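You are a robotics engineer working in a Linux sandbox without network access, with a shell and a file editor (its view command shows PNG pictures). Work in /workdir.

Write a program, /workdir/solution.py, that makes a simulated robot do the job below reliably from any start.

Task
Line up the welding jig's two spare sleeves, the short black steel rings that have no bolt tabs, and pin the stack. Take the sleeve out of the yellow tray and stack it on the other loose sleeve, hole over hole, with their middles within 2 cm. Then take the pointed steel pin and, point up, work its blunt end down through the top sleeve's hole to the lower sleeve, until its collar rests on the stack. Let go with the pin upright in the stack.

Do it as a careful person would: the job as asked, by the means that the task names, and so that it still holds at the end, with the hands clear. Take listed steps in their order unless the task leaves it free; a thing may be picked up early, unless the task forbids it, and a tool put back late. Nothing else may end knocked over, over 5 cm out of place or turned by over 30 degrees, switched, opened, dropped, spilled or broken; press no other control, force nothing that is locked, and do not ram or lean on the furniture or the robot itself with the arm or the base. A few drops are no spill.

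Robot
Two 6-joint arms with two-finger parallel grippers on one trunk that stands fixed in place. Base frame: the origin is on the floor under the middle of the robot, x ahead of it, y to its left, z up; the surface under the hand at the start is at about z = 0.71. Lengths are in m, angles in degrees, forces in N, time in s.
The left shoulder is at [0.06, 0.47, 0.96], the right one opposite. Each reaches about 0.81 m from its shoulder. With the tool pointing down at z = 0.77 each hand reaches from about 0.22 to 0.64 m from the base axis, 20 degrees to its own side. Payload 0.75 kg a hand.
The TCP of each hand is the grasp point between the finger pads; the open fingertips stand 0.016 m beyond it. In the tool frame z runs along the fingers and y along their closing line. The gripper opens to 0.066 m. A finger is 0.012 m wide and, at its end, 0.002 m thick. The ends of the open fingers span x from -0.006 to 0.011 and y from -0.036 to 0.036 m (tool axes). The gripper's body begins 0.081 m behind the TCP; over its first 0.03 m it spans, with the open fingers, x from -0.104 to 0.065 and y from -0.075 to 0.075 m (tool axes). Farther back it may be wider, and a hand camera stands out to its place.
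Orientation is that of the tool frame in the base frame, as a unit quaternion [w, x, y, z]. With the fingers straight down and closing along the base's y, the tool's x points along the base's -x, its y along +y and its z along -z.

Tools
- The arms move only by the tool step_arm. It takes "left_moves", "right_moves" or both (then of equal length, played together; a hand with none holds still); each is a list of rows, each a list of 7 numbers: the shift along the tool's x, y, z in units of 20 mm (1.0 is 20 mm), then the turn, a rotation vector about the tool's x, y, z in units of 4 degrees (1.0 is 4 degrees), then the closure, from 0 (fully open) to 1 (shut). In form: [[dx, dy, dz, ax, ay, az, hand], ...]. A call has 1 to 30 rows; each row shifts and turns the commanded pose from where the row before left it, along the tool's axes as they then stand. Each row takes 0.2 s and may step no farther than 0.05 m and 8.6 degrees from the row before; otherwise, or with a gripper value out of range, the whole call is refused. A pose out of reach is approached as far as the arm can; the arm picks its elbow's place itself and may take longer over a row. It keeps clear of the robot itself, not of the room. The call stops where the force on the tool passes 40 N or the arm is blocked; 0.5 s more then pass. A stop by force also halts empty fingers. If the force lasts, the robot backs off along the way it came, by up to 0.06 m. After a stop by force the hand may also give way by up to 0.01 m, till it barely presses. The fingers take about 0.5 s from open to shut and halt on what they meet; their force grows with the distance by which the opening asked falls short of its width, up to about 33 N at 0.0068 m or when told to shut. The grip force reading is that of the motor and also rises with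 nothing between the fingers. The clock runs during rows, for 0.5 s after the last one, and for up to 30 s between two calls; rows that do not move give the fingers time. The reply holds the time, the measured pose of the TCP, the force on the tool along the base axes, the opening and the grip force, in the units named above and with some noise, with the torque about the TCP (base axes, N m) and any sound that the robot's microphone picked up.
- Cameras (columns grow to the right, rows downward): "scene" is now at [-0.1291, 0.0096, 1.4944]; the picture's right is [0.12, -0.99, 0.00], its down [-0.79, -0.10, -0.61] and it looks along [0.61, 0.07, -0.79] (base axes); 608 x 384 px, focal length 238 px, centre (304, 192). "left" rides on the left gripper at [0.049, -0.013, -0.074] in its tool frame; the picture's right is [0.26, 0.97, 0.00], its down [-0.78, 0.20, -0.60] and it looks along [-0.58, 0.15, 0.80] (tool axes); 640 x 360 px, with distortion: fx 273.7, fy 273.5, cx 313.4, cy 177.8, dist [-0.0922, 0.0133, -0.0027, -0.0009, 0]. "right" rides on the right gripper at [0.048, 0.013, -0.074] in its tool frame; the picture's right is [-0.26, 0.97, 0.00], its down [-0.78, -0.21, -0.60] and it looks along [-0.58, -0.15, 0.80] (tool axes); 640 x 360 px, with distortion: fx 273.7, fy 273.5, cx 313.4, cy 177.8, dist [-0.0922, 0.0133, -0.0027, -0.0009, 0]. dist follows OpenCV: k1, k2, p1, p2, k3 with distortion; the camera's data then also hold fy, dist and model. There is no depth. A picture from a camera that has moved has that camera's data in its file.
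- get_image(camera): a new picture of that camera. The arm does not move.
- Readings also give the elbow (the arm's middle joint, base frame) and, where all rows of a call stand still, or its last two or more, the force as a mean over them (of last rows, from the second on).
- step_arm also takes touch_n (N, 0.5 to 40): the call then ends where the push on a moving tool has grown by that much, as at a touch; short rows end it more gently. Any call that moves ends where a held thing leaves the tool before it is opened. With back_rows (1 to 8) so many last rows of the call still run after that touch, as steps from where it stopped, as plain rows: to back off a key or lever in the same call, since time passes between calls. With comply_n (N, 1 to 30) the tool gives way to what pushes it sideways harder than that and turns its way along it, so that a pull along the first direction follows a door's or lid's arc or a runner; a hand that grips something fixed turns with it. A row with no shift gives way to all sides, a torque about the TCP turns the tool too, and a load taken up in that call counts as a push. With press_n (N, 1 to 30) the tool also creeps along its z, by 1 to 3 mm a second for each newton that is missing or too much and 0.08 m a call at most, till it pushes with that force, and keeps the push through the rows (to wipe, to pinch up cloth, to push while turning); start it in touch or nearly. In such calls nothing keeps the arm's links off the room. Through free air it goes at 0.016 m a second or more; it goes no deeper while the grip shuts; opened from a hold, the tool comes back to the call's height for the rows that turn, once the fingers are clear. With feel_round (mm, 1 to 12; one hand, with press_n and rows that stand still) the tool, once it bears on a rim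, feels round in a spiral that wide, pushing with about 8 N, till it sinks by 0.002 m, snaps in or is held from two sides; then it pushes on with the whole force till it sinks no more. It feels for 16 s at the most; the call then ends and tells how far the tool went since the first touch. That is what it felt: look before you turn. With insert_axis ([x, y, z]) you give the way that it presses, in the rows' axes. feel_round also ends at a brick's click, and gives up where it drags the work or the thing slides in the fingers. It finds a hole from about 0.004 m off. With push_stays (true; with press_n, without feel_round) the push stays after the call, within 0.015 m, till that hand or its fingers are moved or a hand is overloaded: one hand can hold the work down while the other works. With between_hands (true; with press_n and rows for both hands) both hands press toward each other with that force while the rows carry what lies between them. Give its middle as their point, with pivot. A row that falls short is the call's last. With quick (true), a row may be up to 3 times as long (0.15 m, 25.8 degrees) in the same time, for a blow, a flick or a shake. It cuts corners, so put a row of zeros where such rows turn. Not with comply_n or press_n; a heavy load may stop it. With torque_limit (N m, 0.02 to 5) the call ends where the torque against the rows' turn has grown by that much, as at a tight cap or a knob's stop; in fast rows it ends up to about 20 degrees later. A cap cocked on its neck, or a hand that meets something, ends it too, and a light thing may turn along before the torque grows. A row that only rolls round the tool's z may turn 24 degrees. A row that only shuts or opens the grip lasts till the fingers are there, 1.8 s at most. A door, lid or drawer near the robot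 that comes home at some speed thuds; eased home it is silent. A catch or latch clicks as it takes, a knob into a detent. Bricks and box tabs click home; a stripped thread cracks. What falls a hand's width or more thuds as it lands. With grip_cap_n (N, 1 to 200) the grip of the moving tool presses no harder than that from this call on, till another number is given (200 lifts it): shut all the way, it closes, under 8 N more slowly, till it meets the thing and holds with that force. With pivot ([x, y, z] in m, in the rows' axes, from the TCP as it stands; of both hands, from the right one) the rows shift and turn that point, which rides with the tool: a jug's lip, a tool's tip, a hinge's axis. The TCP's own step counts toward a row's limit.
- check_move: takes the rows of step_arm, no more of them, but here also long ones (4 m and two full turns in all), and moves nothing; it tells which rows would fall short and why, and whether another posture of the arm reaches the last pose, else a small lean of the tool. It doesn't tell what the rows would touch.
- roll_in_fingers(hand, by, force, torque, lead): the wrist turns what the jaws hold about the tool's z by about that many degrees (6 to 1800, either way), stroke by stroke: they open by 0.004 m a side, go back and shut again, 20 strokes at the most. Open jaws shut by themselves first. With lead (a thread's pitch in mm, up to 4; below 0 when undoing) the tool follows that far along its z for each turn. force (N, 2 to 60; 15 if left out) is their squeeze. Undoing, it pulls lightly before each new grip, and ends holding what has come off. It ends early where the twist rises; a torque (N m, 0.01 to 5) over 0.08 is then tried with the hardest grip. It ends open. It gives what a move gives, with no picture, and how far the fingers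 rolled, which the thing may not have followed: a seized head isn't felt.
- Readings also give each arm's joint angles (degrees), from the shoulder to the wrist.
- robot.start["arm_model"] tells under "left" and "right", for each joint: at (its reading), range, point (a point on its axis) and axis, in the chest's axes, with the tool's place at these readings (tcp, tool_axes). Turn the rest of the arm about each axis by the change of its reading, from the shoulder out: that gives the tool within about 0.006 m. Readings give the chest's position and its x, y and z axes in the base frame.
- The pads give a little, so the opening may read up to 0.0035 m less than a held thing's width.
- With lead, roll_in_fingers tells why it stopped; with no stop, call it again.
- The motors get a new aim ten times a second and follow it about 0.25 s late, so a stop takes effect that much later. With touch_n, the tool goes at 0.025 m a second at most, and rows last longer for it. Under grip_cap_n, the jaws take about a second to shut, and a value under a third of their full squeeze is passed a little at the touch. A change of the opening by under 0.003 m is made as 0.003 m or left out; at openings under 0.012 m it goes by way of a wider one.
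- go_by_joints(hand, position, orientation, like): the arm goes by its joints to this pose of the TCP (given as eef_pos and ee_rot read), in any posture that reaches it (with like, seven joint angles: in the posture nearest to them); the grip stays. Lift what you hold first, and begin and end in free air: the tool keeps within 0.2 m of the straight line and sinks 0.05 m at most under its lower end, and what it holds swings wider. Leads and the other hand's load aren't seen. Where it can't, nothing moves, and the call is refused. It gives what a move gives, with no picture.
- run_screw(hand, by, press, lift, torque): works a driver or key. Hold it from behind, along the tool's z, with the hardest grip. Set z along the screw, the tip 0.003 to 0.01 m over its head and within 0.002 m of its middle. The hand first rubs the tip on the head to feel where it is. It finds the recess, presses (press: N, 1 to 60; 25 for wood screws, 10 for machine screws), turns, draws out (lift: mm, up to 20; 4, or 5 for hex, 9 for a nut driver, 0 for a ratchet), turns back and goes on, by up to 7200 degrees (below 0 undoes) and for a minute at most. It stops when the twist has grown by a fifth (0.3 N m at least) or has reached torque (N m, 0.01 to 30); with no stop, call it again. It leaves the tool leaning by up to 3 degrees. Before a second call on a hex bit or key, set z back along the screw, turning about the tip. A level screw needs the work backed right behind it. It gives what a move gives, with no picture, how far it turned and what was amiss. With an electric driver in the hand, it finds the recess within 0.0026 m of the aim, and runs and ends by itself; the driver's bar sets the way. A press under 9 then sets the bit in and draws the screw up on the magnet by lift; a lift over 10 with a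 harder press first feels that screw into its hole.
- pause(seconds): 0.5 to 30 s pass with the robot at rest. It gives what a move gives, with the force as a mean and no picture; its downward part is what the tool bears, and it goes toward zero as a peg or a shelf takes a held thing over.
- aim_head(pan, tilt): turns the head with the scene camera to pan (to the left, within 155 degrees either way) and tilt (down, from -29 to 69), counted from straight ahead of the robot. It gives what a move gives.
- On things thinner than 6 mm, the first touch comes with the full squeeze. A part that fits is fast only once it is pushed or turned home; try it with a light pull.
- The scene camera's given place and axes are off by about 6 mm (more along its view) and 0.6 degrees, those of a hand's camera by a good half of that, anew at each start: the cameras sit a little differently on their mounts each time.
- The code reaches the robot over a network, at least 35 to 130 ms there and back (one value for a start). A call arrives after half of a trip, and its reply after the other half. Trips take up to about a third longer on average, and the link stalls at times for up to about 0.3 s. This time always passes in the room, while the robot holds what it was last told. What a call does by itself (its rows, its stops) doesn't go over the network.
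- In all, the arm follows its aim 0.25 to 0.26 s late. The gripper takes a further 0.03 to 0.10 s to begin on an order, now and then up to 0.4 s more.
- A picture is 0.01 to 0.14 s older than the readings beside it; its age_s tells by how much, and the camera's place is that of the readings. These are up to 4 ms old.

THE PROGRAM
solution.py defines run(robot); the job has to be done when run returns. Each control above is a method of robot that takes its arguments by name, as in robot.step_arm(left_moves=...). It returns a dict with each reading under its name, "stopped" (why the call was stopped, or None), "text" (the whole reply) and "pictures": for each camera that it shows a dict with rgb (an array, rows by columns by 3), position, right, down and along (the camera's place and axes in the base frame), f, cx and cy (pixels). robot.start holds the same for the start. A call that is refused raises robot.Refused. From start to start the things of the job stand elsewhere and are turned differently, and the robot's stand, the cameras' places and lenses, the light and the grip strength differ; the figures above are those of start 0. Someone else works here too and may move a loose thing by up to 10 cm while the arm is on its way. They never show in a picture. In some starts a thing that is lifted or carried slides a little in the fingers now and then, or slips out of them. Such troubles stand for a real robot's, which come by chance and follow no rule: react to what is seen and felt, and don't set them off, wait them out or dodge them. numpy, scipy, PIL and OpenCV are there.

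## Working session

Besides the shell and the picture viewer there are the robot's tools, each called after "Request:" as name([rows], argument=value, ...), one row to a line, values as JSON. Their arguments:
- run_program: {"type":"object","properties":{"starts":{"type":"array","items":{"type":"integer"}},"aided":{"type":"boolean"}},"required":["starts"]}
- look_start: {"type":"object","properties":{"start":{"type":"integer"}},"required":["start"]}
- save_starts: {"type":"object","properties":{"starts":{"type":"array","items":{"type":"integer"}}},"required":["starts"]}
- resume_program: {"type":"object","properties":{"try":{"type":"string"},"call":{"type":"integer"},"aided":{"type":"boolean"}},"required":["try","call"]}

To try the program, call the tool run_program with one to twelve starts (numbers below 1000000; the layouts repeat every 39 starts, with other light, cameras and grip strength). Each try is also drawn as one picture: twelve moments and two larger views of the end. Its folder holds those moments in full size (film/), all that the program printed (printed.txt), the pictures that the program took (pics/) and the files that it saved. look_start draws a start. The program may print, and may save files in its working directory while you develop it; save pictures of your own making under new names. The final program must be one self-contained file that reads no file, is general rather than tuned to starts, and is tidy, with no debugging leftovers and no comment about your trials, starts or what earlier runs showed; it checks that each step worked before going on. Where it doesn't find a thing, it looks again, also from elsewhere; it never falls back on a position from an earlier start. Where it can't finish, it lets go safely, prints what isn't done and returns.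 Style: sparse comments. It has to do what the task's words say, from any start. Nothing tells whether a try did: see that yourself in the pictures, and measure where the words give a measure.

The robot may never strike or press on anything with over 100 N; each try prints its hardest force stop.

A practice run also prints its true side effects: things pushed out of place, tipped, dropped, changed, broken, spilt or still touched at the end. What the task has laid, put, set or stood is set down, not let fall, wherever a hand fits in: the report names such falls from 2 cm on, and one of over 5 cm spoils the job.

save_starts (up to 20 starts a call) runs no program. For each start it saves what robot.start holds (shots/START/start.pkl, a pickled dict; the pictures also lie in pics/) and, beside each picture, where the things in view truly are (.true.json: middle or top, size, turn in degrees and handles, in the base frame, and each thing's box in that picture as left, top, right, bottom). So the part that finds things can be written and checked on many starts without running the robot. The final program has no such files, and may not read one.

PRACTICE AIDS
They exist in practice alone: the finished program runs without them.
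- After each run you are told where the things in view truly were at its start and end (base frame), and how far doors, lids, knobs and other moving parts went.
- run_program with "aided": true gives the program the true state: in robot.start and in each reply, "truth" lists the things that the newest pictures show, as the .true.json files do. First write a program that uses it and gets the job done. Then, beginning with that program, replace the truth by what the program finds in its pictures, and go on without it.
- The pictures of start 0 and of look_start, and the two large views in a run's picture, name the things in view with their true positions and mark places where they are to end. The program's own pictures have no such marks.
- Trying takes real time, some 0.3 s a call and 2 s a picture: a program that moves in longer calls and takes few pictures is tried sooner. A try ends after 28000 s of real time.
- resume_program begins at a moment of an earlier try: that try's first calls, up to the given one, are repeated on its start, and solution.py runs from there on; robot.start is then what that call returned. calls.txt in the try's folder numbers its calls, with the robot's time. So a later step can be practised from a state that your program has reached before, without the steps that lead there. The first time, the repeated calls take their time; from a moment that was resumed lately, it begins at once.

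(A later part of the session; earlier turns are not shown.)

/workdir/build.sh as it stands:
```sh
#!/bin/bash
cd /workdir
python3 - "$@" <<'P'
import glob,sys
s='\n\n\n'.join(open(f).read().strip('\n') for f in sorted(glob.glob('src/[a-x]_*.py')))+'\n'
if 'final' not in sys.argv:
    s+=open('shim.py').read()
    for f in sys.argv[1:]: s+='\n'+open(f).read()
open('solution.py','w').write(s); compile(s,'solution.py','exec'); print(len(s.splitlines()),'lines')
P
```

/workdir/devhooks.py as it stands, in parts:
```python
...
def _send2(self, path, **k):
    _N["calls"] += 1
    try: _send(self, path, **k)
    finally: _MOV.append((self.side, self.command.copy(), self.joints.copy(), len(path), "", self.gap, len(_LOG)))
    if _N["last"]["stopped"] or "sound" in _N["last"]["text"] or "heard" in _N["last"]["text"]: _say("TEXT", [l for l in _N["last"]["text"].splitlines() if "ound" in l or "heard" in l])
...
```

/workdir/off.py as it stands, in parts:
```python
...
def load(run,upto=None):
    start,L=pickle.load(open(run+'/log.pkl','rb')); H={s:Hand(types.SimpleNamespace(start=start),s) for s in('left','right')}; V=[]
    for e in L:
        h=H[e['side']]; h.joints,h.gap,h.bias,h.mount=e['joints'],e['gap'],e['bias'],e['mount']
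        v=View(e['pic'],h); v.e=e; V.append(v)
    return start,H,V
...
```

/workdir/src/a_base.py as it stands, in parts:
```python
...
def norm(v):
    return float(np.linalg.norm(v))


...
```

Request:
run_program(starts=[100,101,102,103,104,105,106,107,108,109,110,111])

```text
start 100: the program ran to its end; ended at 173 s after 160 calls; force stops 0; side effects: none; picture: runs/039_start100/film.png
truly, at the start (base frame, m): spare bush middle [0.33, 0.23, 0.729], turned -90.0 degrees; spare bush middle [0.334, 0.011, 0.725], turned -36.0 degrees; locating pin middle [0.53, 0.18, 0.75], turned -90.0 degrees; pin tray middle [0.35, 0.23, 0.727], turned -90.0 degrees; gusset bracket middle [0.65, 0.2, 0.728], turned -78.0 degrees; shim middle [0.5, -0.215, 0.711], turned -65.0 degrees; shim middle [0.61, -0.275, 0.712], turned -125.0 degrees
truly, at the end (base frame, m): spare bush middle [0.334, 0.011, 0.755], turned -147.0 degrees; spare bush middle [0.334, 0.011, 0.725], turned -36.0 degrees; locating pin middle [0.333, 0.011, 0.78], turned -121.0 degrees; pin tray middle [0.35, 0.23, 0.727], turned -90.0 degrees; shim middle [0.5, -0.215, 0.711], turned -65.0 degrees; gusset bracket middle [0.65, 0.2, 0.728], turned -78.0 degrees; shim middle [0.61, -0.275, 0.712], turned -125.0 degrees
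Done: the sleeves are stacked and pinned.

start 101: the program ran to its end; ended at 190 s after 171 calls; force stops 0; side effects: none; picture: runs/039_start101/film.png
truly, at the start (base frame, m): spare bush middle [0.43, 0.23, 0.729], turned -90.0 degrees; spare bush middle [0.421, -0.059, 0.725], turned 48.0 degrees; locating pin middle [0.63, 0.18, 0.75], turned -90.0 degrees; pin tray middle [0.45, 0.23, 0.727], turned -90.0 degrees; shim middle [0.6, -0.215, 0.711], turned -65.0 degrees; shim middle [0.71, -0.275, 0.712], turned -125.0 degrees; gusset bracket middle [0.75, 0.2, 0.728], turned -78.0 degrees
truly, at the end (base frame, m): spare bush middle [0.421, -0.059, 0.755], turned -146.0 degrees; spare bush middle [0.421, -0.059, 0.725], turned 48.0 degrees; locating pin middle [0.42, -0.058, 0.78], turned -119.0 degrees; shim middle [0.6, -0.215, 0.711], turned -65.0 degrees; pin tray middle [0.45, 0.23, 0.727], turned -90.0 degrees; shim middle [0.71, -0.275, 0.712], turned -125.0 degrees
Done: the sleeves are stacked and pinned.

start 102: the program ran to its end; ended at 191 s after 166 calls; force stops 0; side effects: none; picture: runs/039_start102/film.png
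truly, at the start (base frame, m): spare bush middle [0.33, 0.23, 0.729], turned -90.0 degrees; spare bush middle [0.425, -0.087, 0.725], turned -15.0 degrees; locating pin middle [0.53, 0.18, 0.75], turned -90.0 degrees; pin tray middle [0.35, 0.23, 0.727], turned -90.0 degrees; gusset bracket middle [0.65, 0.2, 0.728], turned -78.0 degrees; shim middle [0.5, -0.215, 0.711], turned -65.0 degrees
truly, at the end (base frame, m): spare bush middle [0.425, -0.088, 0.755], turned -55.0 degrees; spare bush middle [0.425, -0.087, 0.725], turned -15.0 degrees; locating pin middle [0.425, -0.089, 0.78], turned -95.0 degrees; shim middle [0.5, -0.215, 0.711], turned -65.0 degrees; shim middle [0.61, -0.275, 0.712], turned -125.0 degrees; pin tray middle [0.35, 0.23, 0.727], turned -90.0 degrees
Done: the sleeves are stacked and pinned.

start 103: the program ran to its end; ended at 169 s after 162 calls; force stops 0; side effects: none; picture: runs/039_start103/film.png
truly, at the start (base frame, m): spare bush middle [0.33, 0.18, 0.729], turned -90.0 degrees; spare bush middle [0.421, -0.009, 0.725], turned -154.0 degrees; locating pin middle [0.53, 0.13, 0.75], turned -90.0 degrees; pin tray middle [0.35, 0.18, 0.727], turned -90.0 degrees; shim middle [0.5, -0.265, 0.711], turned -65.0 degrees; gusset bracket middle [0.65, 0.15, 0.728], turned -78.0 degrees
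truly, at the end (base frame, m): spare bush middle [0.422, -0.01, 0.755], turned -99.0 degrees; spare bush middle [0.421, -0.009, 0.725], turned -154.0 degrees; locating pin middle [0.422, -0.011, 0.78], turned -101.0 degrees; pin tray middle [0.35, 0.18, 0.727], turned -90.0 degrees; shim middle [0.5, -0.265, 0.711], turned -65.0 degrees; gusset bracket middle [0.65, 0.15, 0.728], turned -78.0 degrees; shim middle [0.61, -0.325, 0.712], turned -125.0 degrees
Done: the sleeves are stacked and pinned.

start 104: the program ran to its end; ended at 318 s after 307 calls; force stops 0; side effects: none; picture: runs/039_start104/film.png
truly, at the start (base frame, m): spare bush middle [0.28, 0.18, 0.729], turned -90.0 degrees; spare bush middle [0.428, -0.074, 0.725], turned 43.0 degrees; locating pin middle [0.48, 0.13, 0.75], turned -90.0 degrees; pin tray middle [0.3, 0.18, 0.727], turned -90.0 degrees; shim middle [0.45, -0.265, 0.711], turned -65.0 degrees; gusset bracket middle [0.6, 0.15, 0.728], turned -78.0 degrees; shim middle [0.56, -0.325, 0.712], turned -125.0 degrees
truly, at the end (base frame, m): spare bush middle [0.426, -0.073, 0.755], turned -34.0 degrees; spare bush middle [0.428, -0.074, 0.725], turned 43.0 degrees; locating pin middle [0.426, -0.073, 0.78], turned -119.0 degrees; shim middle [0.45, -0.265, 0.711], turned -65.0 degrees; pin tray middle [0.3, 0.18, 0.727], turned -90.0 degrees; gusset bracket middle [0.6, 0.15, 0.728], turned -78.0 degrees; shim middle [0.56, -0.325, 0.712], turned -125.0 degrees
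advance: the left arm did not get there: stopped in row 4 (left hand): the held thing left the tool; the commanded pose is now the measured one
advance: the left arm did not get there: stopped in row 2 (left hand): the held thing left the tool; the commanded pose is now the measured one
recover: the left arm did not get there: stopped in row 1 (left hand): the held thing left the tool; the commanded pose is now the measured one
Done: the sleeves are stacked and pinned.

start 105: the program ran to its end; ended at 177 s after 174 calls; force stops 0; side effects: none; picture: runs/039_start105/film.png
truly, at the start (base frame, m): spare bush middle [0.23, 0.13, 0.729], turned -90.0 degrees; spare bush middle [0.343, -0.086, 0.725], turned -3.0 degrees; locating pin middle [0.43, 0.08, 0.75], turned -90.0 degrees; pin tray middle [0.25, 0.13, 0.727], turned -90.0 degrees; gusset bracket middle [0.55, 0.1, 0.728], turned -78.0 degrees; shim middle [0.4, -0.315, 0.711], turned -65.0 degrees; front right hand clamp middle [0.673, -0.169, 1.195], turned to -0.0 degrees (shut 0.0, open 75.0); shim middle [0.51, -0.375, 0.712], turned -125.0 degrees
truly, at the end (base frame, m): spare bush middle [0.342, -0.087, 0.755], turned -10.0 degrees; spare bush middle [0.343, -0.086, 0.725], turned -3.0 degrees; locating pin middle [0.343, -0.087, 0.78], turned -106.0 degrees; pin tray middle [0.25, 0.13, 0.727], turned -90.0 degrees; shim middle [0.4, -0.315, 0.711], turned -65.0 degrees; gusset bracket middle [0.55, 0.1, 0.728], turned -78.0 degrees; shim middle [0.51, -0.375, 0.712], turned -125.0 degrees
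truly, parts that move: front right hand clamp turns from 0 (shut) to 75 (open) degrees: -0 at the start, -0 to -0 on the way, -0 at the end
Done: the sleeves are stacked and pinned.

start 106: the program ran to its end; ended at 199 s after 211 calls; force stops 17, the hardest at 40 N; side effects: none; picture: runs/039_start106/film.png
truly, at the start (base frame, m): spare bush middle [0.28, 0.18, 0.729], turned -90.0 degrees; spare bush middle [0.338, -0.166, 0.725], turned 19.0 degrees; locating pin middle [0.48, 0.13, 0.75], turned -90.0 degrees; shim middle [0.45, -0.265, 0.711], turned -65.0 degrees; pin tray middle [0.3, 0.18, 0.727], turned -90.0 degrees; shim middle [0.56, -0.325, 0.712], turned -125.0 degrees; gusset bracket middle [0.6, 0.15, 0.728], turned -78.0 degrees
truly, at the end (base frame, m): spare bush middle [0.342, -0.169, 0.755], turned -44.0 degrees; spare bush middle [0.338, -0.166, 0.725], turned 19.0 degrees; shim middle [0.45, -0.265, 0.711], turned -65.0 degrees; shim middle [0.56, -0.325, 0.712], turned -125.0 degrees; pin tray middle [0.3, 0.18, 0.727], turned -90.0 degrees; gusset bracket middle [0.6, 0.15, 0.728], turned -78.0 degrees
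mmanded pose is now the measured one
advance: the left arm did not get there: stopped in row 3 (left hand): the force on the tool passed its limit at 40 N (the readings are from after the stop); the commanded pose is now the measured one
advance: the left arm did not get there: stopped in row 3 (left hand): the force on the tool passed its limit at 40 N (the readings are from after the stop); the commanded pose is now the measured one
advance: the left arm did not get there: stopped in row 3 (left hand): the force on the tool passed its limit at 40 N (the readings are from after the stop); the commanded pose is now the measured one
recover: the left arm did not get there: stopped in row 3 (left hand): the force on the tool passed its limit at 40 N (the readings are from after the stop); the commanded pose is now the measured one
advance: the left arm did not get there: stopped in row 4 (left hand): the force on the tool passed its limit at 40 N (the readings are from after the stop); the commanded pose is now the measured one
advance: the left arm did not get there: stopped in row 3 (left hand): the force on the tool passed its limit at 40 N (the readings are from after the stop); the commanded pose is now the measured one
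recover: the left arm did not get there: stopped in row 3 (left hand): the force on the tool passed its limit at 40 N (the readings are from after the stop); the commanded pose is now the measured one
recover: the left arm did not get there: stopped in row 3 (left hand): the force on the tool passed its limit at 40 N (the readings are from after the stop); the commanded pose is now the measured one
recover: the left arm did not get there: stopped in row 2 (left hand): the force on the tool passed its limit at 40 N (the readings are from after the stop); the commanded pose is now the measured one
recover: the left arm did not get there: stopped in row 2 (left hand): the force on the tool passed its limit at 40 N (the readings are from after the stop); the commanded pose is now the measured one
recover: the left arm did not get there: stopped in row 3 (left hand): the force on the tool passed its limit at 40 N (the readings are from after the stop); the commanded pose is now the measured one
put_aside: the left arm did not get there: stopped in row 3 (left hand): the force on the tool passed its limit at 40 N (the readings are from after the stop); the commanded pose is now the measured one
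Not done: the sleeves are not stacked or pinned.

start 107: the program ran to its end; ended at 168 s after 158 calls; force stops 0; side effects: none; picture: runs/039_start107/film.png
truly, at the start (base frame, m): spare bush middle [0.33, 0.23, 0.729], turned -90.0 degrees; spare bush middle [0.432, -0.066, 0.725], turned -74.0 degrees; locating pin middle [0.53, 0.18, 0.75], turned -90.0 degrees; pin tray middle [0.35, 0.23, 0.727], turned -90.0 degrees; shim middle [0.5, -0.215, 0.711], turned -65.0 degrees; shim middle [0.61, -0.275, 0.712], turned -125.0 degrees; gusset bracket middle [0.65, 0.2, 0.728], turned -78.0 degrees
truly, at the end (base frame, m): spare bush middle [0.431, -0.067, 0.755], turned -52.0 degrees; spare bush middle [0.432, -0.066, 0.725], turned -74.0 degrees; locating pin middle [0.431, -0.066, 0.78], turned -135.0 degrees; shim middle [0.5, -0.215, 0.711], turned -65.0 degrees; pin tray middle [0.35, 0.23, 0.727], turned -90.0 degrees; shim middle [0.61, -0.275, 0.712], turned -125.0 degrees; gusset bracket middle [0.65, 0.2, 0.728], turned -78.0 degrees
Done: the sleeves are stacked and pinned.

start 108: the program ran to its end; ended at 193 s after 178 calls; force stops 0; side effects: none; picture: runs/039_start108/film.png
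truly, at the start (base frame, m): spare bush middle [0.38, 0.08, 0.729], turned -90.0 degrees; spare bush middle [0.364, -0.138, 0.725], turned 109.0 degrees; locating pin middle [0.58, 0.03, 0.75], turned -90.0 degrees; shim middle [0.55, -0.365, 0.711], turned -65.0 degrees; pin tray middle [0.4, 0.08, 0.727], turned -90.0 degrees; shim middle [0.66, -0.425, 0.712], turned -125.0 degrees
truly, at the end (base frame, m): spare bush middle [0.363, -0.137, 0.755], turned -154.0 degrees; spare bush middle [0.364, -0.138, 0.725], turned 109.0 degrees; locating pin middle [0.363, -0.136, 0.78], turned -113.0 degrees; pin tray middle [0.4, 0.08, 0.727], turned -90.0 degrees; shim middle [0.55, -0.365, 0.711], turned -65.0 degrees; gusset bracket middle [0.7, 0.05, 0.728], turned -78.0 degrees
Done: the sleeves are stacked and pinned.

start 109: the program ran to its end; ended at 176 s after 167 calls; force stops 0; side effects: none; picture: runs/039_start109/film.png
truly, at the start (base frame, m): spare bush middle [0.28, 0.13, 0.729], turned -90.0 degrees; spare bush middle [0.376, -0.005, 0.725], turned 55.0 degrees; locating pin middle [0.48, 0.08, 0.75], turned -90.0 degrees; pin tray middle [0.3, 0.13, 0.727], turned -90.0 degrees; shim middle [0.45, -0.315, 0.711], turned -65.0 degrees; gusset bracket middle [0.6, 0.1, 0.728], turned -78.0 degrees; shim middle [0.56, -0.375, 0.712], turned -125.0 degrees
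truly, at the end (base frame, m): spare bush middle [0.374, -0.005, 0.755], turned -87.0 degrees; spare bush middle [0.376, -0.005, 0.725], turned 55.0 degrees; locating pin middle [0.374, -0.005, 0.78], turned -103.0 degrees; pin tray middle [0.3, 0.13, 0.727], turned -90.0 degrees; gusset bracket middle [0.6, 0.1, 0.728], turned -78.0 degrees; shim middle [0.45, -0.315, 0.711], turned -65.0 degrees; shim middle [0.56, -0.375, 0.712], turned -125.0 degrees
Done: the sleeves are stacked and pinned.

start 110: the program ran to its end; ended at 169 s after 165 calls; force stops 0; side effects: none; picture: runs/039_start110/film.png
truly, at the start (base frame, m): spare bush middle [0.33, 0.03, 0.729], turned -90.0 degrees; spare bush middle [0.378, -0.109, 0.725], turned 85.0 degrees; locating pin middle [0.53, -0.02, 0.75], turned -90.0 degrees; pin tray middle [0.35, 0.03, 0.727], turned -90.0 degrees; shim middle [0.5, -0.415, 0.711], turned -65.0 degrees; shim middle [0.61, -0.475, 0.712], turned -125.0 degrees; gusset bracket middle [0.65, 0.0, 0.728], turned -78.0 degrees
truly, at the end (base frame, m): spare bush middle [0.378, -0.109, 0.755], turned -64.0 degrees; spare bush middle [0.378, -0.109, 0.725], turned 85.0 degrees; locating pin middle [0.377, -0.109, 0.78], turned -105.0 degrees; pin tray middle [0.35, 0.03, 0.727], turned -90.0 degrees; gusset bracket middle [0.65, 0.0, 0.728], turned -78.0 degrees; shim middle [0.5, -0.415, 0.711], turned -65.0 degrees; shim middle [0.61, -0.475, 0.712], turned -125.0 degrees
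Done: the sleeves are stacked and pinned.

start 111: the program ran to its end; ended at 184 s after 161 calls; force stops 0; side effects: none; picture: runs/039_start111/film.png
truly, at the start (base frame, m): spare bush middle [0.38, 0.28, 0.729], turned -90.0 degrees; spare bush middle [0.352, -0.008, 0.725], turned 172.0 degrees; locating pin middle [0.58, 0.23, 0.75], turned -90.0 degrees; pin tray middle [0.4, 0.28, 0.727], turned -90.0 degrees; shim middle [0.55, -0.165, 0.711], turned -65.0 degrees; gusset bracket middle [0.7, 0.25, 0.728], turned -78.0 degrees; shim middle [0.66, -0.225, 0.712], turned -125.0 degrees
truly, at the end (base frame, m): spare bush middle [0.351, -0.009, 0.755], turned -149.0 degrees; spare bush middle [0.352, -0.008, 0.725], turned 172.0 degrees; locating pin middle [0.351, -0.009, 0.78], turned -124.0 degrees; shim middle [0.55, -0.165, 0.711], turned -65.0 degrees; pin tray middle [0.4, 0.28, 0.727], turned -90.0 degrees; shim middle [0.66, -0.225, 0.712], turned -125.0 degrees
Done: the sleeves are stacked and pinned.
```

```bash
cd /workdir; ls runs/039_start106 runs/039_start106/pics | head -70 | tr '\n' ' '; cut -c1-120 runs/039_start106/printed.txt; sed -n 40,215p runs/039_start106/calls.txt | awk '{printf "%s:%s:%s ", $1,$2,substr($4,1,1)}'; head -c 600 runs/039_start106/calls.txt
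```

```text
runs/039_start106: calls.txt film film.png pics printed.txt solution.py  runs/039_start106/pics: 000_left.json 000_left.png 000_right.json 000_right.png 000_scene.json 000_scene.png 003_left.json 003_left.png 006_left.json 006_left.png 008_left.json 008_left.png 011_left.json 011_left.png 013_left.json 013_left.png 016_left.json 016_left.png 018_left.json 018_left.png 020_left.json 020_left.png 023_left.json 023_left.png 025_left.json 025_left.png 027_left.json 027_left.png 030_left.json 030_left.png 040_left.json 040_left.png 042_left.json 042_left.png 047_left.json 047_left.png 058_left.json 058_left.png 067_left.json 067_left.png 069_left.json 069_left.png 091_left.json 091_left.png 101_left.json 101_left.png 111_left.json 111_left.png 121_left.json 121_left.png 127_left.json 127_left.png 131_left.json 131_left.png 148_left.json 148_left.png 158_left.json 158_left.png 164_left.json 164_left.png 167_left.json advance: the left arm did not get there: stopped in row 3 (left hand): the force on the tool passed its limit at 40 N (t
recover: the left arm did not get there: stopped in row 3 (left hand): the force on the tool passed its limit at 40 N (t
recover: the left arm did not get there: stopped in row 3 (left hand): the force on the tool passed its limit at 40 N (t
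recover: the left arm did not get there: stopped in row 3 (left hand): the force on the tool passed its limit at 40 N (t
advance: the left arm did not get there: stopped in row 3 (left hand): the force on the tool passed its limit at 40 N (t
advance: the left arm did not get there: stopped in row 3 (left hand): the force on the tool passed its limit at 40 N (t
advance: the left arm did not get there: stopped in row 3 (left hand): the force on the tool passed its limit at 40 N (t
advance: the left arm did not get there: stopped in row 3 (left hand): the force on the tool passed its limit at 40 N (t
recover: the left arm did not get there: stopped in row 3 (left hand): the force on the tool passed its limit at 40 N (t
advance: the left arm did not get there: stopped in row 4 (left hand): the force on the tool passed its limit at 40 N (t
advance: the left arm did not get there: stopped in row 3 (left hand): the force on the tool passed its limit at 40 N (t
recover: the left arm did not get there: stopped in row 3 (left hand): the force on the tool passed its limit at 40 N (t
recover: the left arm did not get there: stopped in row 3 (left hand): the force on the tool passed its limit at 40 N (t
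recover: the left arm did not get there: stopped in row 2 (left hand): the force on the tool passed its limit at 40 N (t
recover: the left arm did not get there: stopped in row 2 (left hand): the force on the tool passed its limit at 40 N (t
recover: the left arm did not get there: stopped in row 3 (left hand): the force on the tool passed its limit at 40 N (t
put_aside: the left arm did not get there: stopped in row 3 (left hand): the force on the tool passed its limit at 40 N 
Not done: the sleeves are not stacked or pinned.
40:52.3:s 41:54.0:s 42:55.0:s 43:55.9:s 44:56.9:s 45:57.9:s 46:58.8:s 47:59.8:s 48:60.7:s 49:60.8:g 50:61.0:c 51:61.0:c 52:61.1:c 53:61.2:c 54:63.0:s 55:68.3:s 56:68.3:g 57:70.0:s 58:70.0:g 59:71.3:s 60:72.0:s 61:72.8:s 62:74.3:s 63:75.3:s 64:76.1:s 65:76.9:s 66:78.4:s 67:79.5:s 68:80.2:s 69:81.0:s 70:82.5:s 71:83.7:s 72:84.9:s 73:85.7:s 74:86.6:s 75:88.2:s 76:89.3:s 77:89.4:g 78:89.5:c 79:89.5:c 80:89.6:c 81:89.7:c 82:90.7:s 83:91.4:s 84:92.2:s 85:93.8:s 86:93.8:g 87:93.9:c 88:94.0:c 89:94.0:c 90:94.1:c 91:95.2:s 92:96.0:s 93:96.7:s 94:98.3:s 95:98.3:g 96:98.4:c 97:98.5:c 98:98.6:c 99:98.6:c 100:99.7:s 101:100.5:s 102:101.2:s 103:102.8:s 104:102.8:g 105:103.0:c 106:103.0:c 107:103.1:c 108:103.1:c 109:105.1:s 110:105.1:g 111:107.2:s 112:108.1:s 113:108.2:g 114:109.2:s 115:110.3:s 116:111.1:s 117:111.9:s 118:113.4:s 119:114.6:s 120:115.8:s 121:116.5:s 122:117.3:s 123:118.8:s 124:120.0:s 125:120.9:s 126:122.1:s 127:123.2:s 128:123.3:g 129:123.4:c 130:123.4:c 131:123.5:c 132:123.6:c 133:124.7:s 134:125.5:s 135:126.2:s 136:127.8:s 137:127.8:g 138:127.9:c 139:128.0:c 140:128.0:c 141:128.1:c 142:130.1:s 143:130.1:g 144:132.1:s 145:133.3:s 146:133.3:g 147:134.5:s 148:134.6:g 149:135.6:s 150:136.5:s 151:137.7:s 152:138.6:s 153:139.6:s 154:140.5:s 155:141.5:s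 156:142.4:s 157:143.4:s 158:144.3:s 159:145.3:s 160:146.2:s 161:147.2:s 162:148.2:s 163:149.1:s 164:150.3:s 165:151.1:s 166:151.8:s 167:153.4:s 168:154.5:s 169:155.3:s 170:156.0:s 171:157.6:s 172:158.8:s 173:159.6:s 174:160.4:s 175:162.0:s 176:163.2:s 177:164.1:s 178:164.8:s 179:165.6:s 180:167.1:s 181:168.3:s 182:169.2:s 183:170.2:s 184:171.1:s 185:171.9:s 186:172.6:s 187:174.2:s 188:175.3:s 189:175.7:c 190:175.7:c 191:176.8:s 192:177.8:s 193:178.8:s 194:179.7:s 195:180.7:s 196:181.6:s 197:182.6:s 198:183.5:s 199:184.5:s 200:185.4:s 201:186.4:s 202:187.3:s 203:188.3:s 204:189.3:s 205:190.2:s 206:191.2:s 207:192.1:s 208:193.1:s 209:195.2:s 210:196.8:s 211:198.8:s 1 2.8 s step_arm
2 4.7 s step_arm
3 4.8 s get_image
4 6.2 s step_arm
5 6.2 s get_image
6 9.4 s step_arm
7 9.4 s get_image
8 12.0 s step_arm
9 12.0 s get_image
10 14.4 s step_arm
11 14.5 s get_image
12 18.3 s step_arm
13 18.4 s get_image
14 19.8 s step_arm
15 19.8 s get_image
16 22.4 s step_arm
17 22.4 s get_image
18 24.2 s step_arm
19 24.2 s get_image
20 27.2 s step_arm
21 27.2 s get_image
22 28.4 s step_arm
23 28.4 s get_image
24 30.6 s step_arm
25 30.7 s get_image
26 40.2 s check_move
27 40.2 s check_move
28 40.3 s check_move
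29 40.4 s check_move
30 43.7 s step_arm
31 44.5 s step_arm
32 46.2
```

View /workdir/runs/039_start106/film.png

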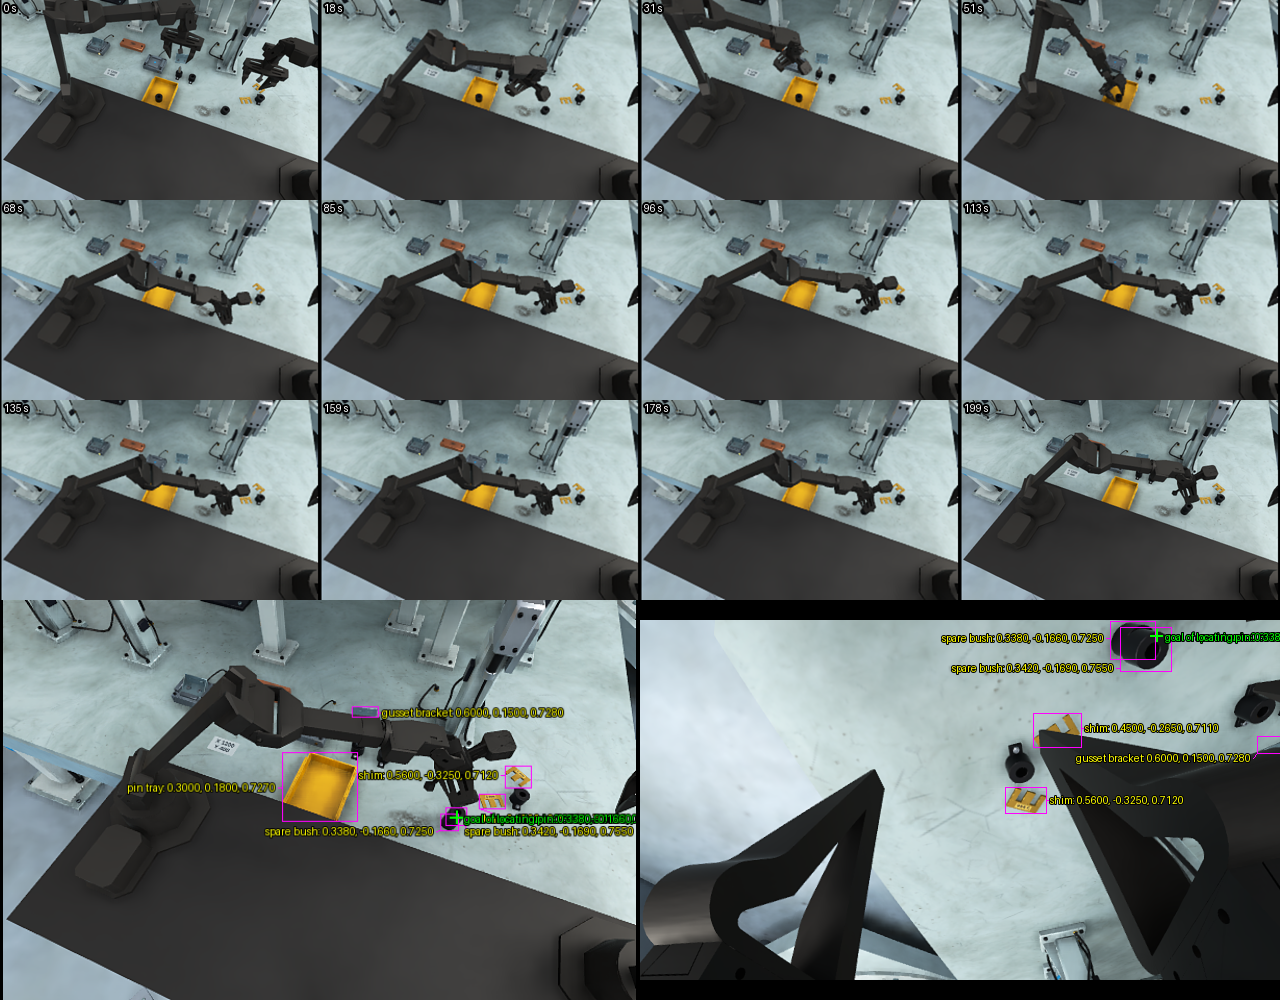

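```bash
cd /workdir; sed -i 's/len(path), "", self.gap, len(_LOG)))/len(path), "", self.gap, len(_LOG), _N["last"].get(self.side + "_ft_force"), _N["last"].get(self.side + "_wrist_torque"), _N["last"].get("stopped"), self.stretch(self.pose), self.pose[:3, 3], _N["last"].get("text")))/' devhooks.py; ./build.sh
```

```text
1490 lines
```

Request:
run_program(starts=[106], aided=true)

```text
start 106: the program ran to its end; ended at 183 s after 176 calls; force stops 1, the hardest at 40 N; side effects: none; picture: runs/040_start106/film.png
truly, at the start (base frame, m): spare bush middle [0.28, 0.18, 0.729], turned -90.0 degrees; spare bush middle [0.338, -0.166, 0.725], turned 19.0 degrees; locating pin middle [0.48, 0.13, 0.75], turned -90.0 degrees; shim middle [0.45, -0.265, 0.711], turned -65.0 degrees; pin tray middle [0.3, 0.18, 0.727], turned -90.0 degrees; shim middle [0.56, -0.325, 0.712], turned -125.0 degrees; gusset bracket middle [0.6, 0.15, 0.728], turned -78.0 degrees
truly, at the end (base frame, m): spare bush middle [0.337, -0.169, 0.755], turned -47.0 degrees; spare bush middle [0.338, -0.166, 0.725], turned 19.0 degrees; locating pin middle [0.336, -0.169, 0.78], turned -158.0 degrees; shim middle [0.45, -0.265, 0.711], turned -65.0 degrees; shim middle [0.56, -0.325, 0.712], turned -125.0 degrees; pin tray middle [0.3, 0.18, 0.727], turned -90.0 degrees; gusset bracket middle [0.6, 0.15, 0.728], turned -78.0 degrees
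advance: the left arm did not get there: stopped in row 2 (left hand): the force on the tool passed its limit at 40 N (the readings are from after the stop); the commanded pose is now the measured one
Done: the sleeves are stacked and pinned.
```

```bash
cd /workdir; grep plan runs/040_start106/dev.txt; python3 - <<'E'
import pickle,numpy as np
np.set_printoptions(suppress=True,linewidth=220,precision=1)
M=pickle.load(open('runs/040_start106/mov.pkl','rb')); prev=None
for i,m in enumerate(M):
    if m[0]=='left' and (m[10]>.55 or m[9]):
        print(i,m[3],'q',np.degrees(m[2]),'lag',np.degrees(m[1]-m[2]).round(1)[:3],'F',np.array(m[7]),'%.0f'%np.linalg.norm(m[7]),'T',m[8],'st %.3f'%m[10],'z %.0f'%(m[11][2]*1e3),'g%.0f'%(m[5]*1e3),'STOP' if m[9] else '')
for m in M:
    if m[9]: print(m[12])
E
```

```text
plan left (34.0, -112.5)
plan left (33.8, -66.0)
plan left (42.0, 1.3)
plan left (42.1, -66.2)
6 16 q [ 67.3  43.5  56.5 -12.7  94.9 -41.6] lag [ 0.4  0.3 -0.1] F [-8.8 23.9 -2. ] 26 T [-0.41, -0.07, -0.07] st 0.559 z 896 g66 
7 4 q [ 59.6  47.3  51.3 -12.6  90.7 -55.4] lag [-0.3  0.3  0.3] F [-13.5  24.8  -1. ] 28 T [0.44, 0.1, 0.1] st 0.569 z 882 g66 
31 24 q [71.9 57.8 54.2 -6.6 37.4 12.7] lag [ 0.2  0.5 -1. ] F [-4.2 18.7  3.5] 19 T [0.42, 0.21, 0.04] st 0.563 z 785 g43 
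32 5 q [66.8 65.  42.3 -0.1 39.8  2.6] lag [-0.   0.2 -1. ] F [-14.   33.3   3.7] 36 T [-0.04, -0.14, -0.01] st 0.583 z 774 g43 
33 2 q [66.3 66.1 41.5  0.4 39.8  1.8] lag [ 0.   0.2 -1.1] F [-15.   31.5   4.3] 35 T [0.35, 0.08, -0.01] st 0.584 z 767 g43 
34 2 q [66.3 66.3 41.3  0.4 39.9  1.8] lag [ 0.   0.2 -1. ] F [-14.4  31.9   4.9] 35 T [0.28, 0.05, -0.02] st 0.585 z 766 g43 
35 2 q [66.3 66.7 40.8  0.4 39.9  1.8] lag [ 0.   0.  -0.6] F [-15.2  32.1   4.1] 36 T [0.16, -0.01, 0.02] st 0.585 z 765 g43 
36 2 q [66.3 66.8 40.6  0.3 39.9  1.9] lag [ 0.  -0.  -0.3] F [-12.6  27.9   3.4] 31 T [0.12, -0.02, 0.0] st 0.586 z 765 g43 
37 2 q [66.3 66.8 40.5  0.3 39.9  1.9] lag [ 0.1  0.  -0.3] F [-12.   26.7   3.7] 30 T [0.13, -0.03, -0.01] st 0.586 z 765 g43 
38 2 q [66.3 66.8 40.6  0.3 39.7  1.9] lag [ 0.1  0.1 -0.2] F [ 1.  -1.1  2.5] 3 T [0.44, 0.21, 0.02] st 0.586 z 766 g43 
39 2 q [66.3 66.9 40.6 -0.2 39.5  2.1] lag [ 0.1  0.  -0.2] F [  5.  -10.1   0.8] 11 T [0.21, 0.16, -0.01] st 0.586 z 765 g43 
40 2 q [66.3 66.8 41.  -0.3 39.4  2. ] lag [ 0.2  0.1 -0.5] F [  4.5 -10.5   1. ] 11 T [0.3, 0.09, -0.03] st 0.585 z 763 g43 
41 2 q [66.3 67.  40.9  0.5 39.5  1.9] lag [ 0.3  0.1 -0.3] F [-9.2 17.6  3.3] 20 T [-0.26, -0.2, 0.01] st 0.585 z 762 g43 
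42 2 q [66.3 67.2 40.6  0.1 39.6  2. ] lag [ 0.2 -0.1 -0. ] F [-14.8  33.6   3.8] 37 T [-0.45, -0.09, 0.01] st 0.586 z 761 g43 
43 2 q [66.3 67.3 40.4 -0.1 39.7  2.2] lag [ 0.2 -0.1  0.3] F [-15.   33.9   4.6] 37 T [-0.47, -0.09, 0.03] st 0.586 z 761 g43 
44 2 q [66.4 67.3 40.4 -0.1 39.7  2.3] lag [ 0.2 -0.1  0.3] F [-5.3 17.   4.8] 18 T [0.03, 0.13, -0.02] st 0.586 z 761 g43 
45 2 q [66.4 67.3 40.3 -0.1 39.7  2.3] lag [ 0.2 -0.   0.5] F [-8.  20.3  5.3] 22 T [0.09, 0.14, 0.0] st 0.586 z 761 g43 
46 2 q [66.4 67.4 40.1 -0.2 39.9  2.3] lag [ 0.2 -0.1  0.7] F [-13.3  33.    4.4] 36 T [-0.46, -0.19, -0.03] st 0.586 z 761 g43 
47 2 q [66.4 67.4 40.  -0.1 40.   2.3] lag [ 0.2 -0.   1. ] F [ 1.9 -2.1  5.2] 6 T [0.35, 0.29, 0.01] st 0.586 z 761 g43 
48 3 q [66.4 67.3 40.3 -0.1 40.   2.4] lag [ 0.2 -2.8  0.9] F [ 3.6 -6.8 -9.7] 12 T [-0.38, -0.24, -0.04] st 0.586 z 761 g43 
49 1 q [66.4 67.3 40.3 -0.1 40.   2.5] lag [ 0.2 -2.8  0.9] F [  7.  -12.   -9.9] 17 T [-0.3, -0.16, -0.01] st 0.586 z 761 g43 
50 5 q [66.4 66.9 40.3 -0.1 39.8  2.5] lag [0. 0. 0.] F [ 3.  -6.2 -1.5] 7 T [0.28, 0.01, -0.03] st 0.586 z 765 g66 STOP
51 1 q [66.4 66.9 40.4 -0.1 39.7  2.5] lag [ 0.  0. -0.] F [ 3.1 -6.3  0.5] 7 T [0.26, -0.02, 0.0] st 0.586 z 765 g66 
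52 6 q [66.4 59.8 40.3 -0.1 45.3  2.5] lag [ 0.  -1.5 -0. ] F [ 14.9 -33.6  -5.6] 37 T [-0.35, -0.24, 0.03] st 0.586 z 842 g66 
53 4 q [66.4 59.8 40.4  0.1 45.4  2.5] lag [0.1 0.9 0.3] F [ 0.5 -3.   4.1] 5 T [0.31, 0.06, 0.0] st 0.586 z 841 g66 
54 3 q [66.4 60.6 41.   0.1 44.7  2.4] lag [ 0.1  1.3 -0. ] F [ 2.2 -4.9  5.2] 7 T [0.14, 0.05, -0.01] st 0.585 z 828 g66 
82 8 q [67.  53.3 55.6  0.1 29.6  2.3] lag [-0.4  1.1 -1.5] F [-12.   27.8   0.4] 30 T [-0.37, -0.13, -0.02] st 0.560 z 844 g17 
83 2 q [66.7 53.7 55.   0.3 29.9  2. ] lag [-0.4  0.9 -1. ] F [-13.3  28.1   0.9] 31 T [-0.42, -0.12, 0.02] st 0.562 z 844 g17 
84 2 q [66.6 54.3 55.  -0.5 29.4  2.3] lag [-0.3  1.  -0.6] F [-5.3 12.3  3.1] 14 T [0.42, 0.27, 0.0] st 0.562 z 837 g17 
85 2 q [66.5 54.6 54.9 -0.5 29.1  2.3] lag [-0.2  0.9 -0.4] F [-3.9  7.8  2.7] 9 T [0.39, 0.25, 0.0] st 0.562 z 834 g17 
86 3 q [66.5 54.6 54.9 -0.8 29.1  2.9] lag [-0.2 -1.9 -0.3] F [ 10.4 -21.7  -8.1] 25 T [0.37, 0.29, 0.03] st 0.562 z 835 g17 
87 2 q [66.5 54.5 55.1 -1.1 28.9  2.9] lag [-0.1 -1.8 -0.2] F [ 13.8 -31.1  -7. ] 35 T [0.44, 0.25, 0.02] st 0.561 z 836 g17 
88 3 q [66.7 54.5 56.  -1.3 28.7  3.3] lag [-0.1  0.6 -1. ] F [  8.3 -15.8   0.1] 18 T [0.43, 0.27, 0.02] st 0.559 z 829 g17 
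89 3 q [66.7 54.  55.8 -1.3 29.1  3.5] lag [-0.  -1.6 -1. ] F [-0.7  7.  -9.3] 12 T [-0.4, -0.17, -0.08] st 0.560 z 836 g17 
90 3 q [66.7 54.  55.7 -1.2 28.5  3.3] lag [-0.   0.9 -1.2] F [-2.8  8.3  3.2] 9 T [0.47, 0.19, -0.02] st 0.560 z 838 g17 
91 2 q [66.7 54.1 55.7 -1.1 28.5  3.3] lag [-0.   1.2 -1.1] F [-4.9 15.2  2.4] 16 T [0.18, 0.08, -0.04] st 0.560 z 837 g17 
92 2 q [66.7 54.6 55.4 -1.2 28.8  3.4] lag [-0.1  0.9 -0.8] F [-11.5  27.    1.8] 29 T [-0.37, -0.15, -0.04] st 0.561 z 832 g17 
93 2 q [66.7 54.7 55.3 -1.1 28.9  3.4] lag [-0.1  1.  -0.8] F [-12.5  28.1   0.6] 31 T [-0.31, -0.18, -0.02] st 0.561 z 831 g17 
94 2 q [66.7 54.8 55.3 -0.8 28.5  3.2] lag [-0.2  1.1 -0.8] F [-4.   5.8  3.8] 8 T [0.46, 0.1, 0.03] st 0.561 z 832 g17 
95 2 q [66.5 54.8 55.2 -0.6 28.4  2.8] lag [-0.2  1.  -0.8] F [-5.1  9.2  3.8] 11 T [0.46, 0.16, 0.03] st 0.561 z 831 g17 
96 2 q [66.5 55.  55.2 -1.1 28.7  2.8] lag [-0.2  0.9 -0.7] F [-9.2 22.6  2. ] 24 T [-0.4, -0.11, 0.02] st 0.561 z 829 g17 
97 2 q [66.5 55.  55.2 -1.1 28.6  2.8] lag [-0.1  1.  -0.7] F [-9.1 20.3  1.9] 22 T [-0.32, -0.06, 0.0] st 0.561 z 829 g17 
98 2 q [66.5 55.1 55.1 -1.  28.7  3.2] lag [-0.1  1.  -0.6] F [-5.3 11.8  2.9] 13 T [0.24, 0.06, 0.02] st 0.561 z 828 g17 
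99 2 q [66.5 55.4 55.1 -1.1 28.6  3.3] lag [-0.   0.9 -0.6] F [-10.5  25.8   2.5] 28 T [-0.08, 0.03, 0.04] st 0.561 z 825 g17 
100 2 q [66.5 55.4 55.1 -1.1 28.6  3.3] lag [ 0.   1.  -0.6] F [-5.9 15.6  3.5] 17 T [0.26, 0.2, -0.02] st 0.561 z 825 g17 
101 2 q [66.5 55.4 55.2 -1.  27.8  3.2] lag [ 0.   1.1 -0.8] F [ 3.1 -4.7  3.1] 6 T [0.42, 0.2, 0.01] st 0.561 z 826 g17 
102 2 q [66.5 55.5 55.4 -0.6 27.6  2.6] lag [ 0.1  1.1 -0.9] F [-2.4  7.5  1.3] 8 T [-0.36, -0.21, 0.01] st 0.561 z 824 g17 
103 2 q [66.5 55.5 55.4 -0.5 27.8  2.5] lag [ 0.   1.1 -0.9] F [-8.  21.   3.3] 23 T [-0.4, -0.13, 0.03] st 0.561 z 824 g17 
104 2 q [66.5 55.5 55.3 -0.5 27.8  2.5] lag [ 0.   1.2 -0.8] F [-5.8 14.6  3.2] 16 T [-0.28, -0.11, 0.0] st 0.561 z 824 g17 
105 2 q [66.5 55.5 55.3 -0.5 27.8  2.5] lag [ 0.   1.2 -0.7] F [-6.7 14.9  4.1] 17 T [-0.03, -0.02, 0.0] st 0.561 z 824 g17 
106 2 q [66.5 55.6 55.2 -0.5 27.8  2.5] lag [-0.   1.2 -0.6] F [ 1.2 -4.5  4.5] 6 T [0.41, 0.16, 0.04] st 0.561 z 824 g17 
107 2 q [66.5 55.9 55.2 -0.7 28.3  2.6] lag [-0.1  0.9 -0.5] F [-9.9 21.5  2.1] 24 T [-0.31, -0.15, 0.02] st 0.561 z 818 g17 
108 2 q [66.5 56.3 55.1 -0.6 28.2  2.7] lag [ 0.   0.9 -0.5] F [-11.3  24.2   2.9] 27 T [0.19, 0.06, -0.01] st 0.561 z 814 g17 
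109 2 q [66.5 56.8 55.1 -0.5 27.1  2.6] lag [ 0.1  0.9 -0.6] F [-3.8  7.3  3.3] 9 T [0.45, 0.28, -0.05] st 0.561 z 812 g17 
110 2 q [66.5 56.9 55.  -0.5 26.8  2.5] lag [ 0.1  1.  -0.5] F [ 1.5 -0.7  3.1] 4 T [0.43, 0.27, 0.0] st 0.562 z 811 g17 
111 2 q [66.6 57.3 55.  -0.7 26.5  2.9] lag [ 0.1  0.7 -0.2] F [-5.7 15.4  3.6] 17 T [-0.41, -0.11, 0.0] st 0.562 z 808 g17 
112 2 q [66.6 57.2 55.2 -0.9 26.4  3. ] lag [ 0.1  0.9 -0.2] F [  5.2 -10.2   3.3] 12 T [0.4, 0.26, 0.05] st 0.561 z 807 g17 
113 2 q [66.6 57.3 55.2 -0.6 26.4  2.5] lag [ 0.1  0.9 -0. ] F [ 2.6 -3.5  3.5] 6 T [0.05, 0.08, 0.02] st 0.561 z 806 g17 
114 2 q [66.6 57.3 55.3 -0.6 26.3  2.5] lag [ 0.1  1.  -0.1] F [ 3.4 -5.5  3.7] 7 T [0.37, 0.18, 0.05] st 0.561 z 806 g17 
115 2 q [66.6 57.4 55.3 -0.6 26.1  2.5] lag [ 0.1  1.  -0. ] F [ 3.5 -5.4  4.4] 8 T [0.41, 0.21, 0.03] st 0.561 z 804 g17 
116 2 q [66.6 57.4 55.4 -0.6 26.   2.4] lag [0.1 1.  0. ] F [ 1.8 -4.   4.7] 6 T [0.41, 0.16, 0.0] st 0.561 z 804 g17 
117 2 q [66.6 57.6 55.4 -0.7 25.9  2.5] lag [0.1 1.  0.1] F [ 2.5 -3.   4.8] 6 T [0.39, 0.24, 0.04] st 0.561 z 802 g17 
118 2 q [66.6 57.6 56.1 -0.7 25.4  2.5] lag [ 0.   1.  -0.5] F [  4.8 -11.4   3.4] 13 T [0.43, 0.15, 0.01] st 0.559 z 799 g17 
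119 2 q [66.6 57.9 56.  -0.6 25.4  2.5] lag [ 0.   1.1 -0.7] F [-9.1 19.1  3.8] 21 T [-0.09, -0.1, 0.0] st 0.560 z 796 g17 
120 2 q [66.6 58.1 55.6 -0.6 25.3  2.5] lag [-0.   1.2 -0.6] F [-11.   27.    5.8] 30 T [-0.05, -0.03, -0.02] st 0.560 z 796 g17 
121 2 q [66.7 58.2 55.6 -1.2 25.2  3.7] lag [-0.1  1.2 -0.6] F [-3.8 10.8  5.4] 13 T [0.49, 0.33, -0.03] st 0.560 z 796 g17 
122 2 q [66.7 58.2 55.5 -1.2 25.2  3.7] lag [-0.1  1.3 -0.6] F [-6.  14.3  7.2] 17 T [0.48, 0.34, 0.04] st 0.561 z 796 g17 
123 2 q [66.7 58.2 55.5 -1.2 24.7  3.3] lag [-0.1  1.4 -0.6] F [-2.1  7.3  6.1] 10 T [0.49, 0.28, 0.05] st 0.560 z 796 g17 
124 2 q [66.6 58.3 55.6 -1.2 24.3  3.3] lag [-0.1  1.3 -0.5] F [ 3.3 -6.7  5.9] 10 T [0.51, 0.3, 0.04] st 0.560 z 796 g17 
125 3 q [66.6 58.1 55.6 -0.9 24.4  3.1] lag [-0.1 -1.8 -0.3] F [ 10.9 -28.2 -11.3] 32 T [-0.34, -0.21, 0.0] st 0.560 z 799 g17 
126 1 q [66.6 58.  55.7 -0.9 24.4  3.1] lag [-0.1 -1.8 -0.3] F [  9.5 -24.9 -10.3] 29 T [-0.33, -0.18, -0.01] st 0.560 z 799 g17 
127 5 q [66.6 57.6 55.8 -1.1 24.4  3.2] lag [-0.  -1.3 -0.5] F [  8.3 -18.5  -8.7] 22 T [-0.36, -0.23, -0.04] st 0.560 z 803 g66 
time: 86.8
left_eef_pos: [0.3381, -0.1665, 0.7661]
left_ee_rot: [0.235, 0.508, 0.813, -0.16]
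left_ft_force: [3.0, -6.2, -1.5]
left_mean force: [9.94, -20.56, -9.14]
left_wrist_torque: [0.28, 0.01, -0.03]
left_grip_width: 0.0657
left_finger_force: 0.1
left_joint angles: [66.4, 67.0, 0.0, 40.3, -0.1, 39.8, 2.5]
left_elbow: [0.1798, 0.196, 1.0232]
right_eef_pos: [0.297, -0.4005, 1.0052]
right_ee_rot: [0.01, 0.003, 1.0, 0.006]
right_ft_force: [3.6, 1.2, 3.9]
right_mean force: [1.0, 0.39, -0.04]
right_wrist_torque: [-0.1, 0.31, 0.01]
right_grip_width: 0.0661
right_finger_force: 0.0
right_joint angles: [16.0, -21.0, 0.0, 121.9, 0.4, 78.0, 16.2]
right_elbow: [0.0098, -0.4841, 1.2608]
left joints allow a turn about the tool's z of: [170.0, -170.0]
chest position: [0.0001, -0.0001, 0.96]
chest axes: [[1.0, 0.0, 0.0], [0.0, 1.0, 0.0], [0.0, 0.0, 1.0]]
head pan, tilt: [20.7, 59.8]
stops so far: 1, the hardest at 40 N
stopped in row 2 (left hand): the force on the tool passed its limit at 40 N (the readings are from after the stop); the commanded pose is now the measured one
```

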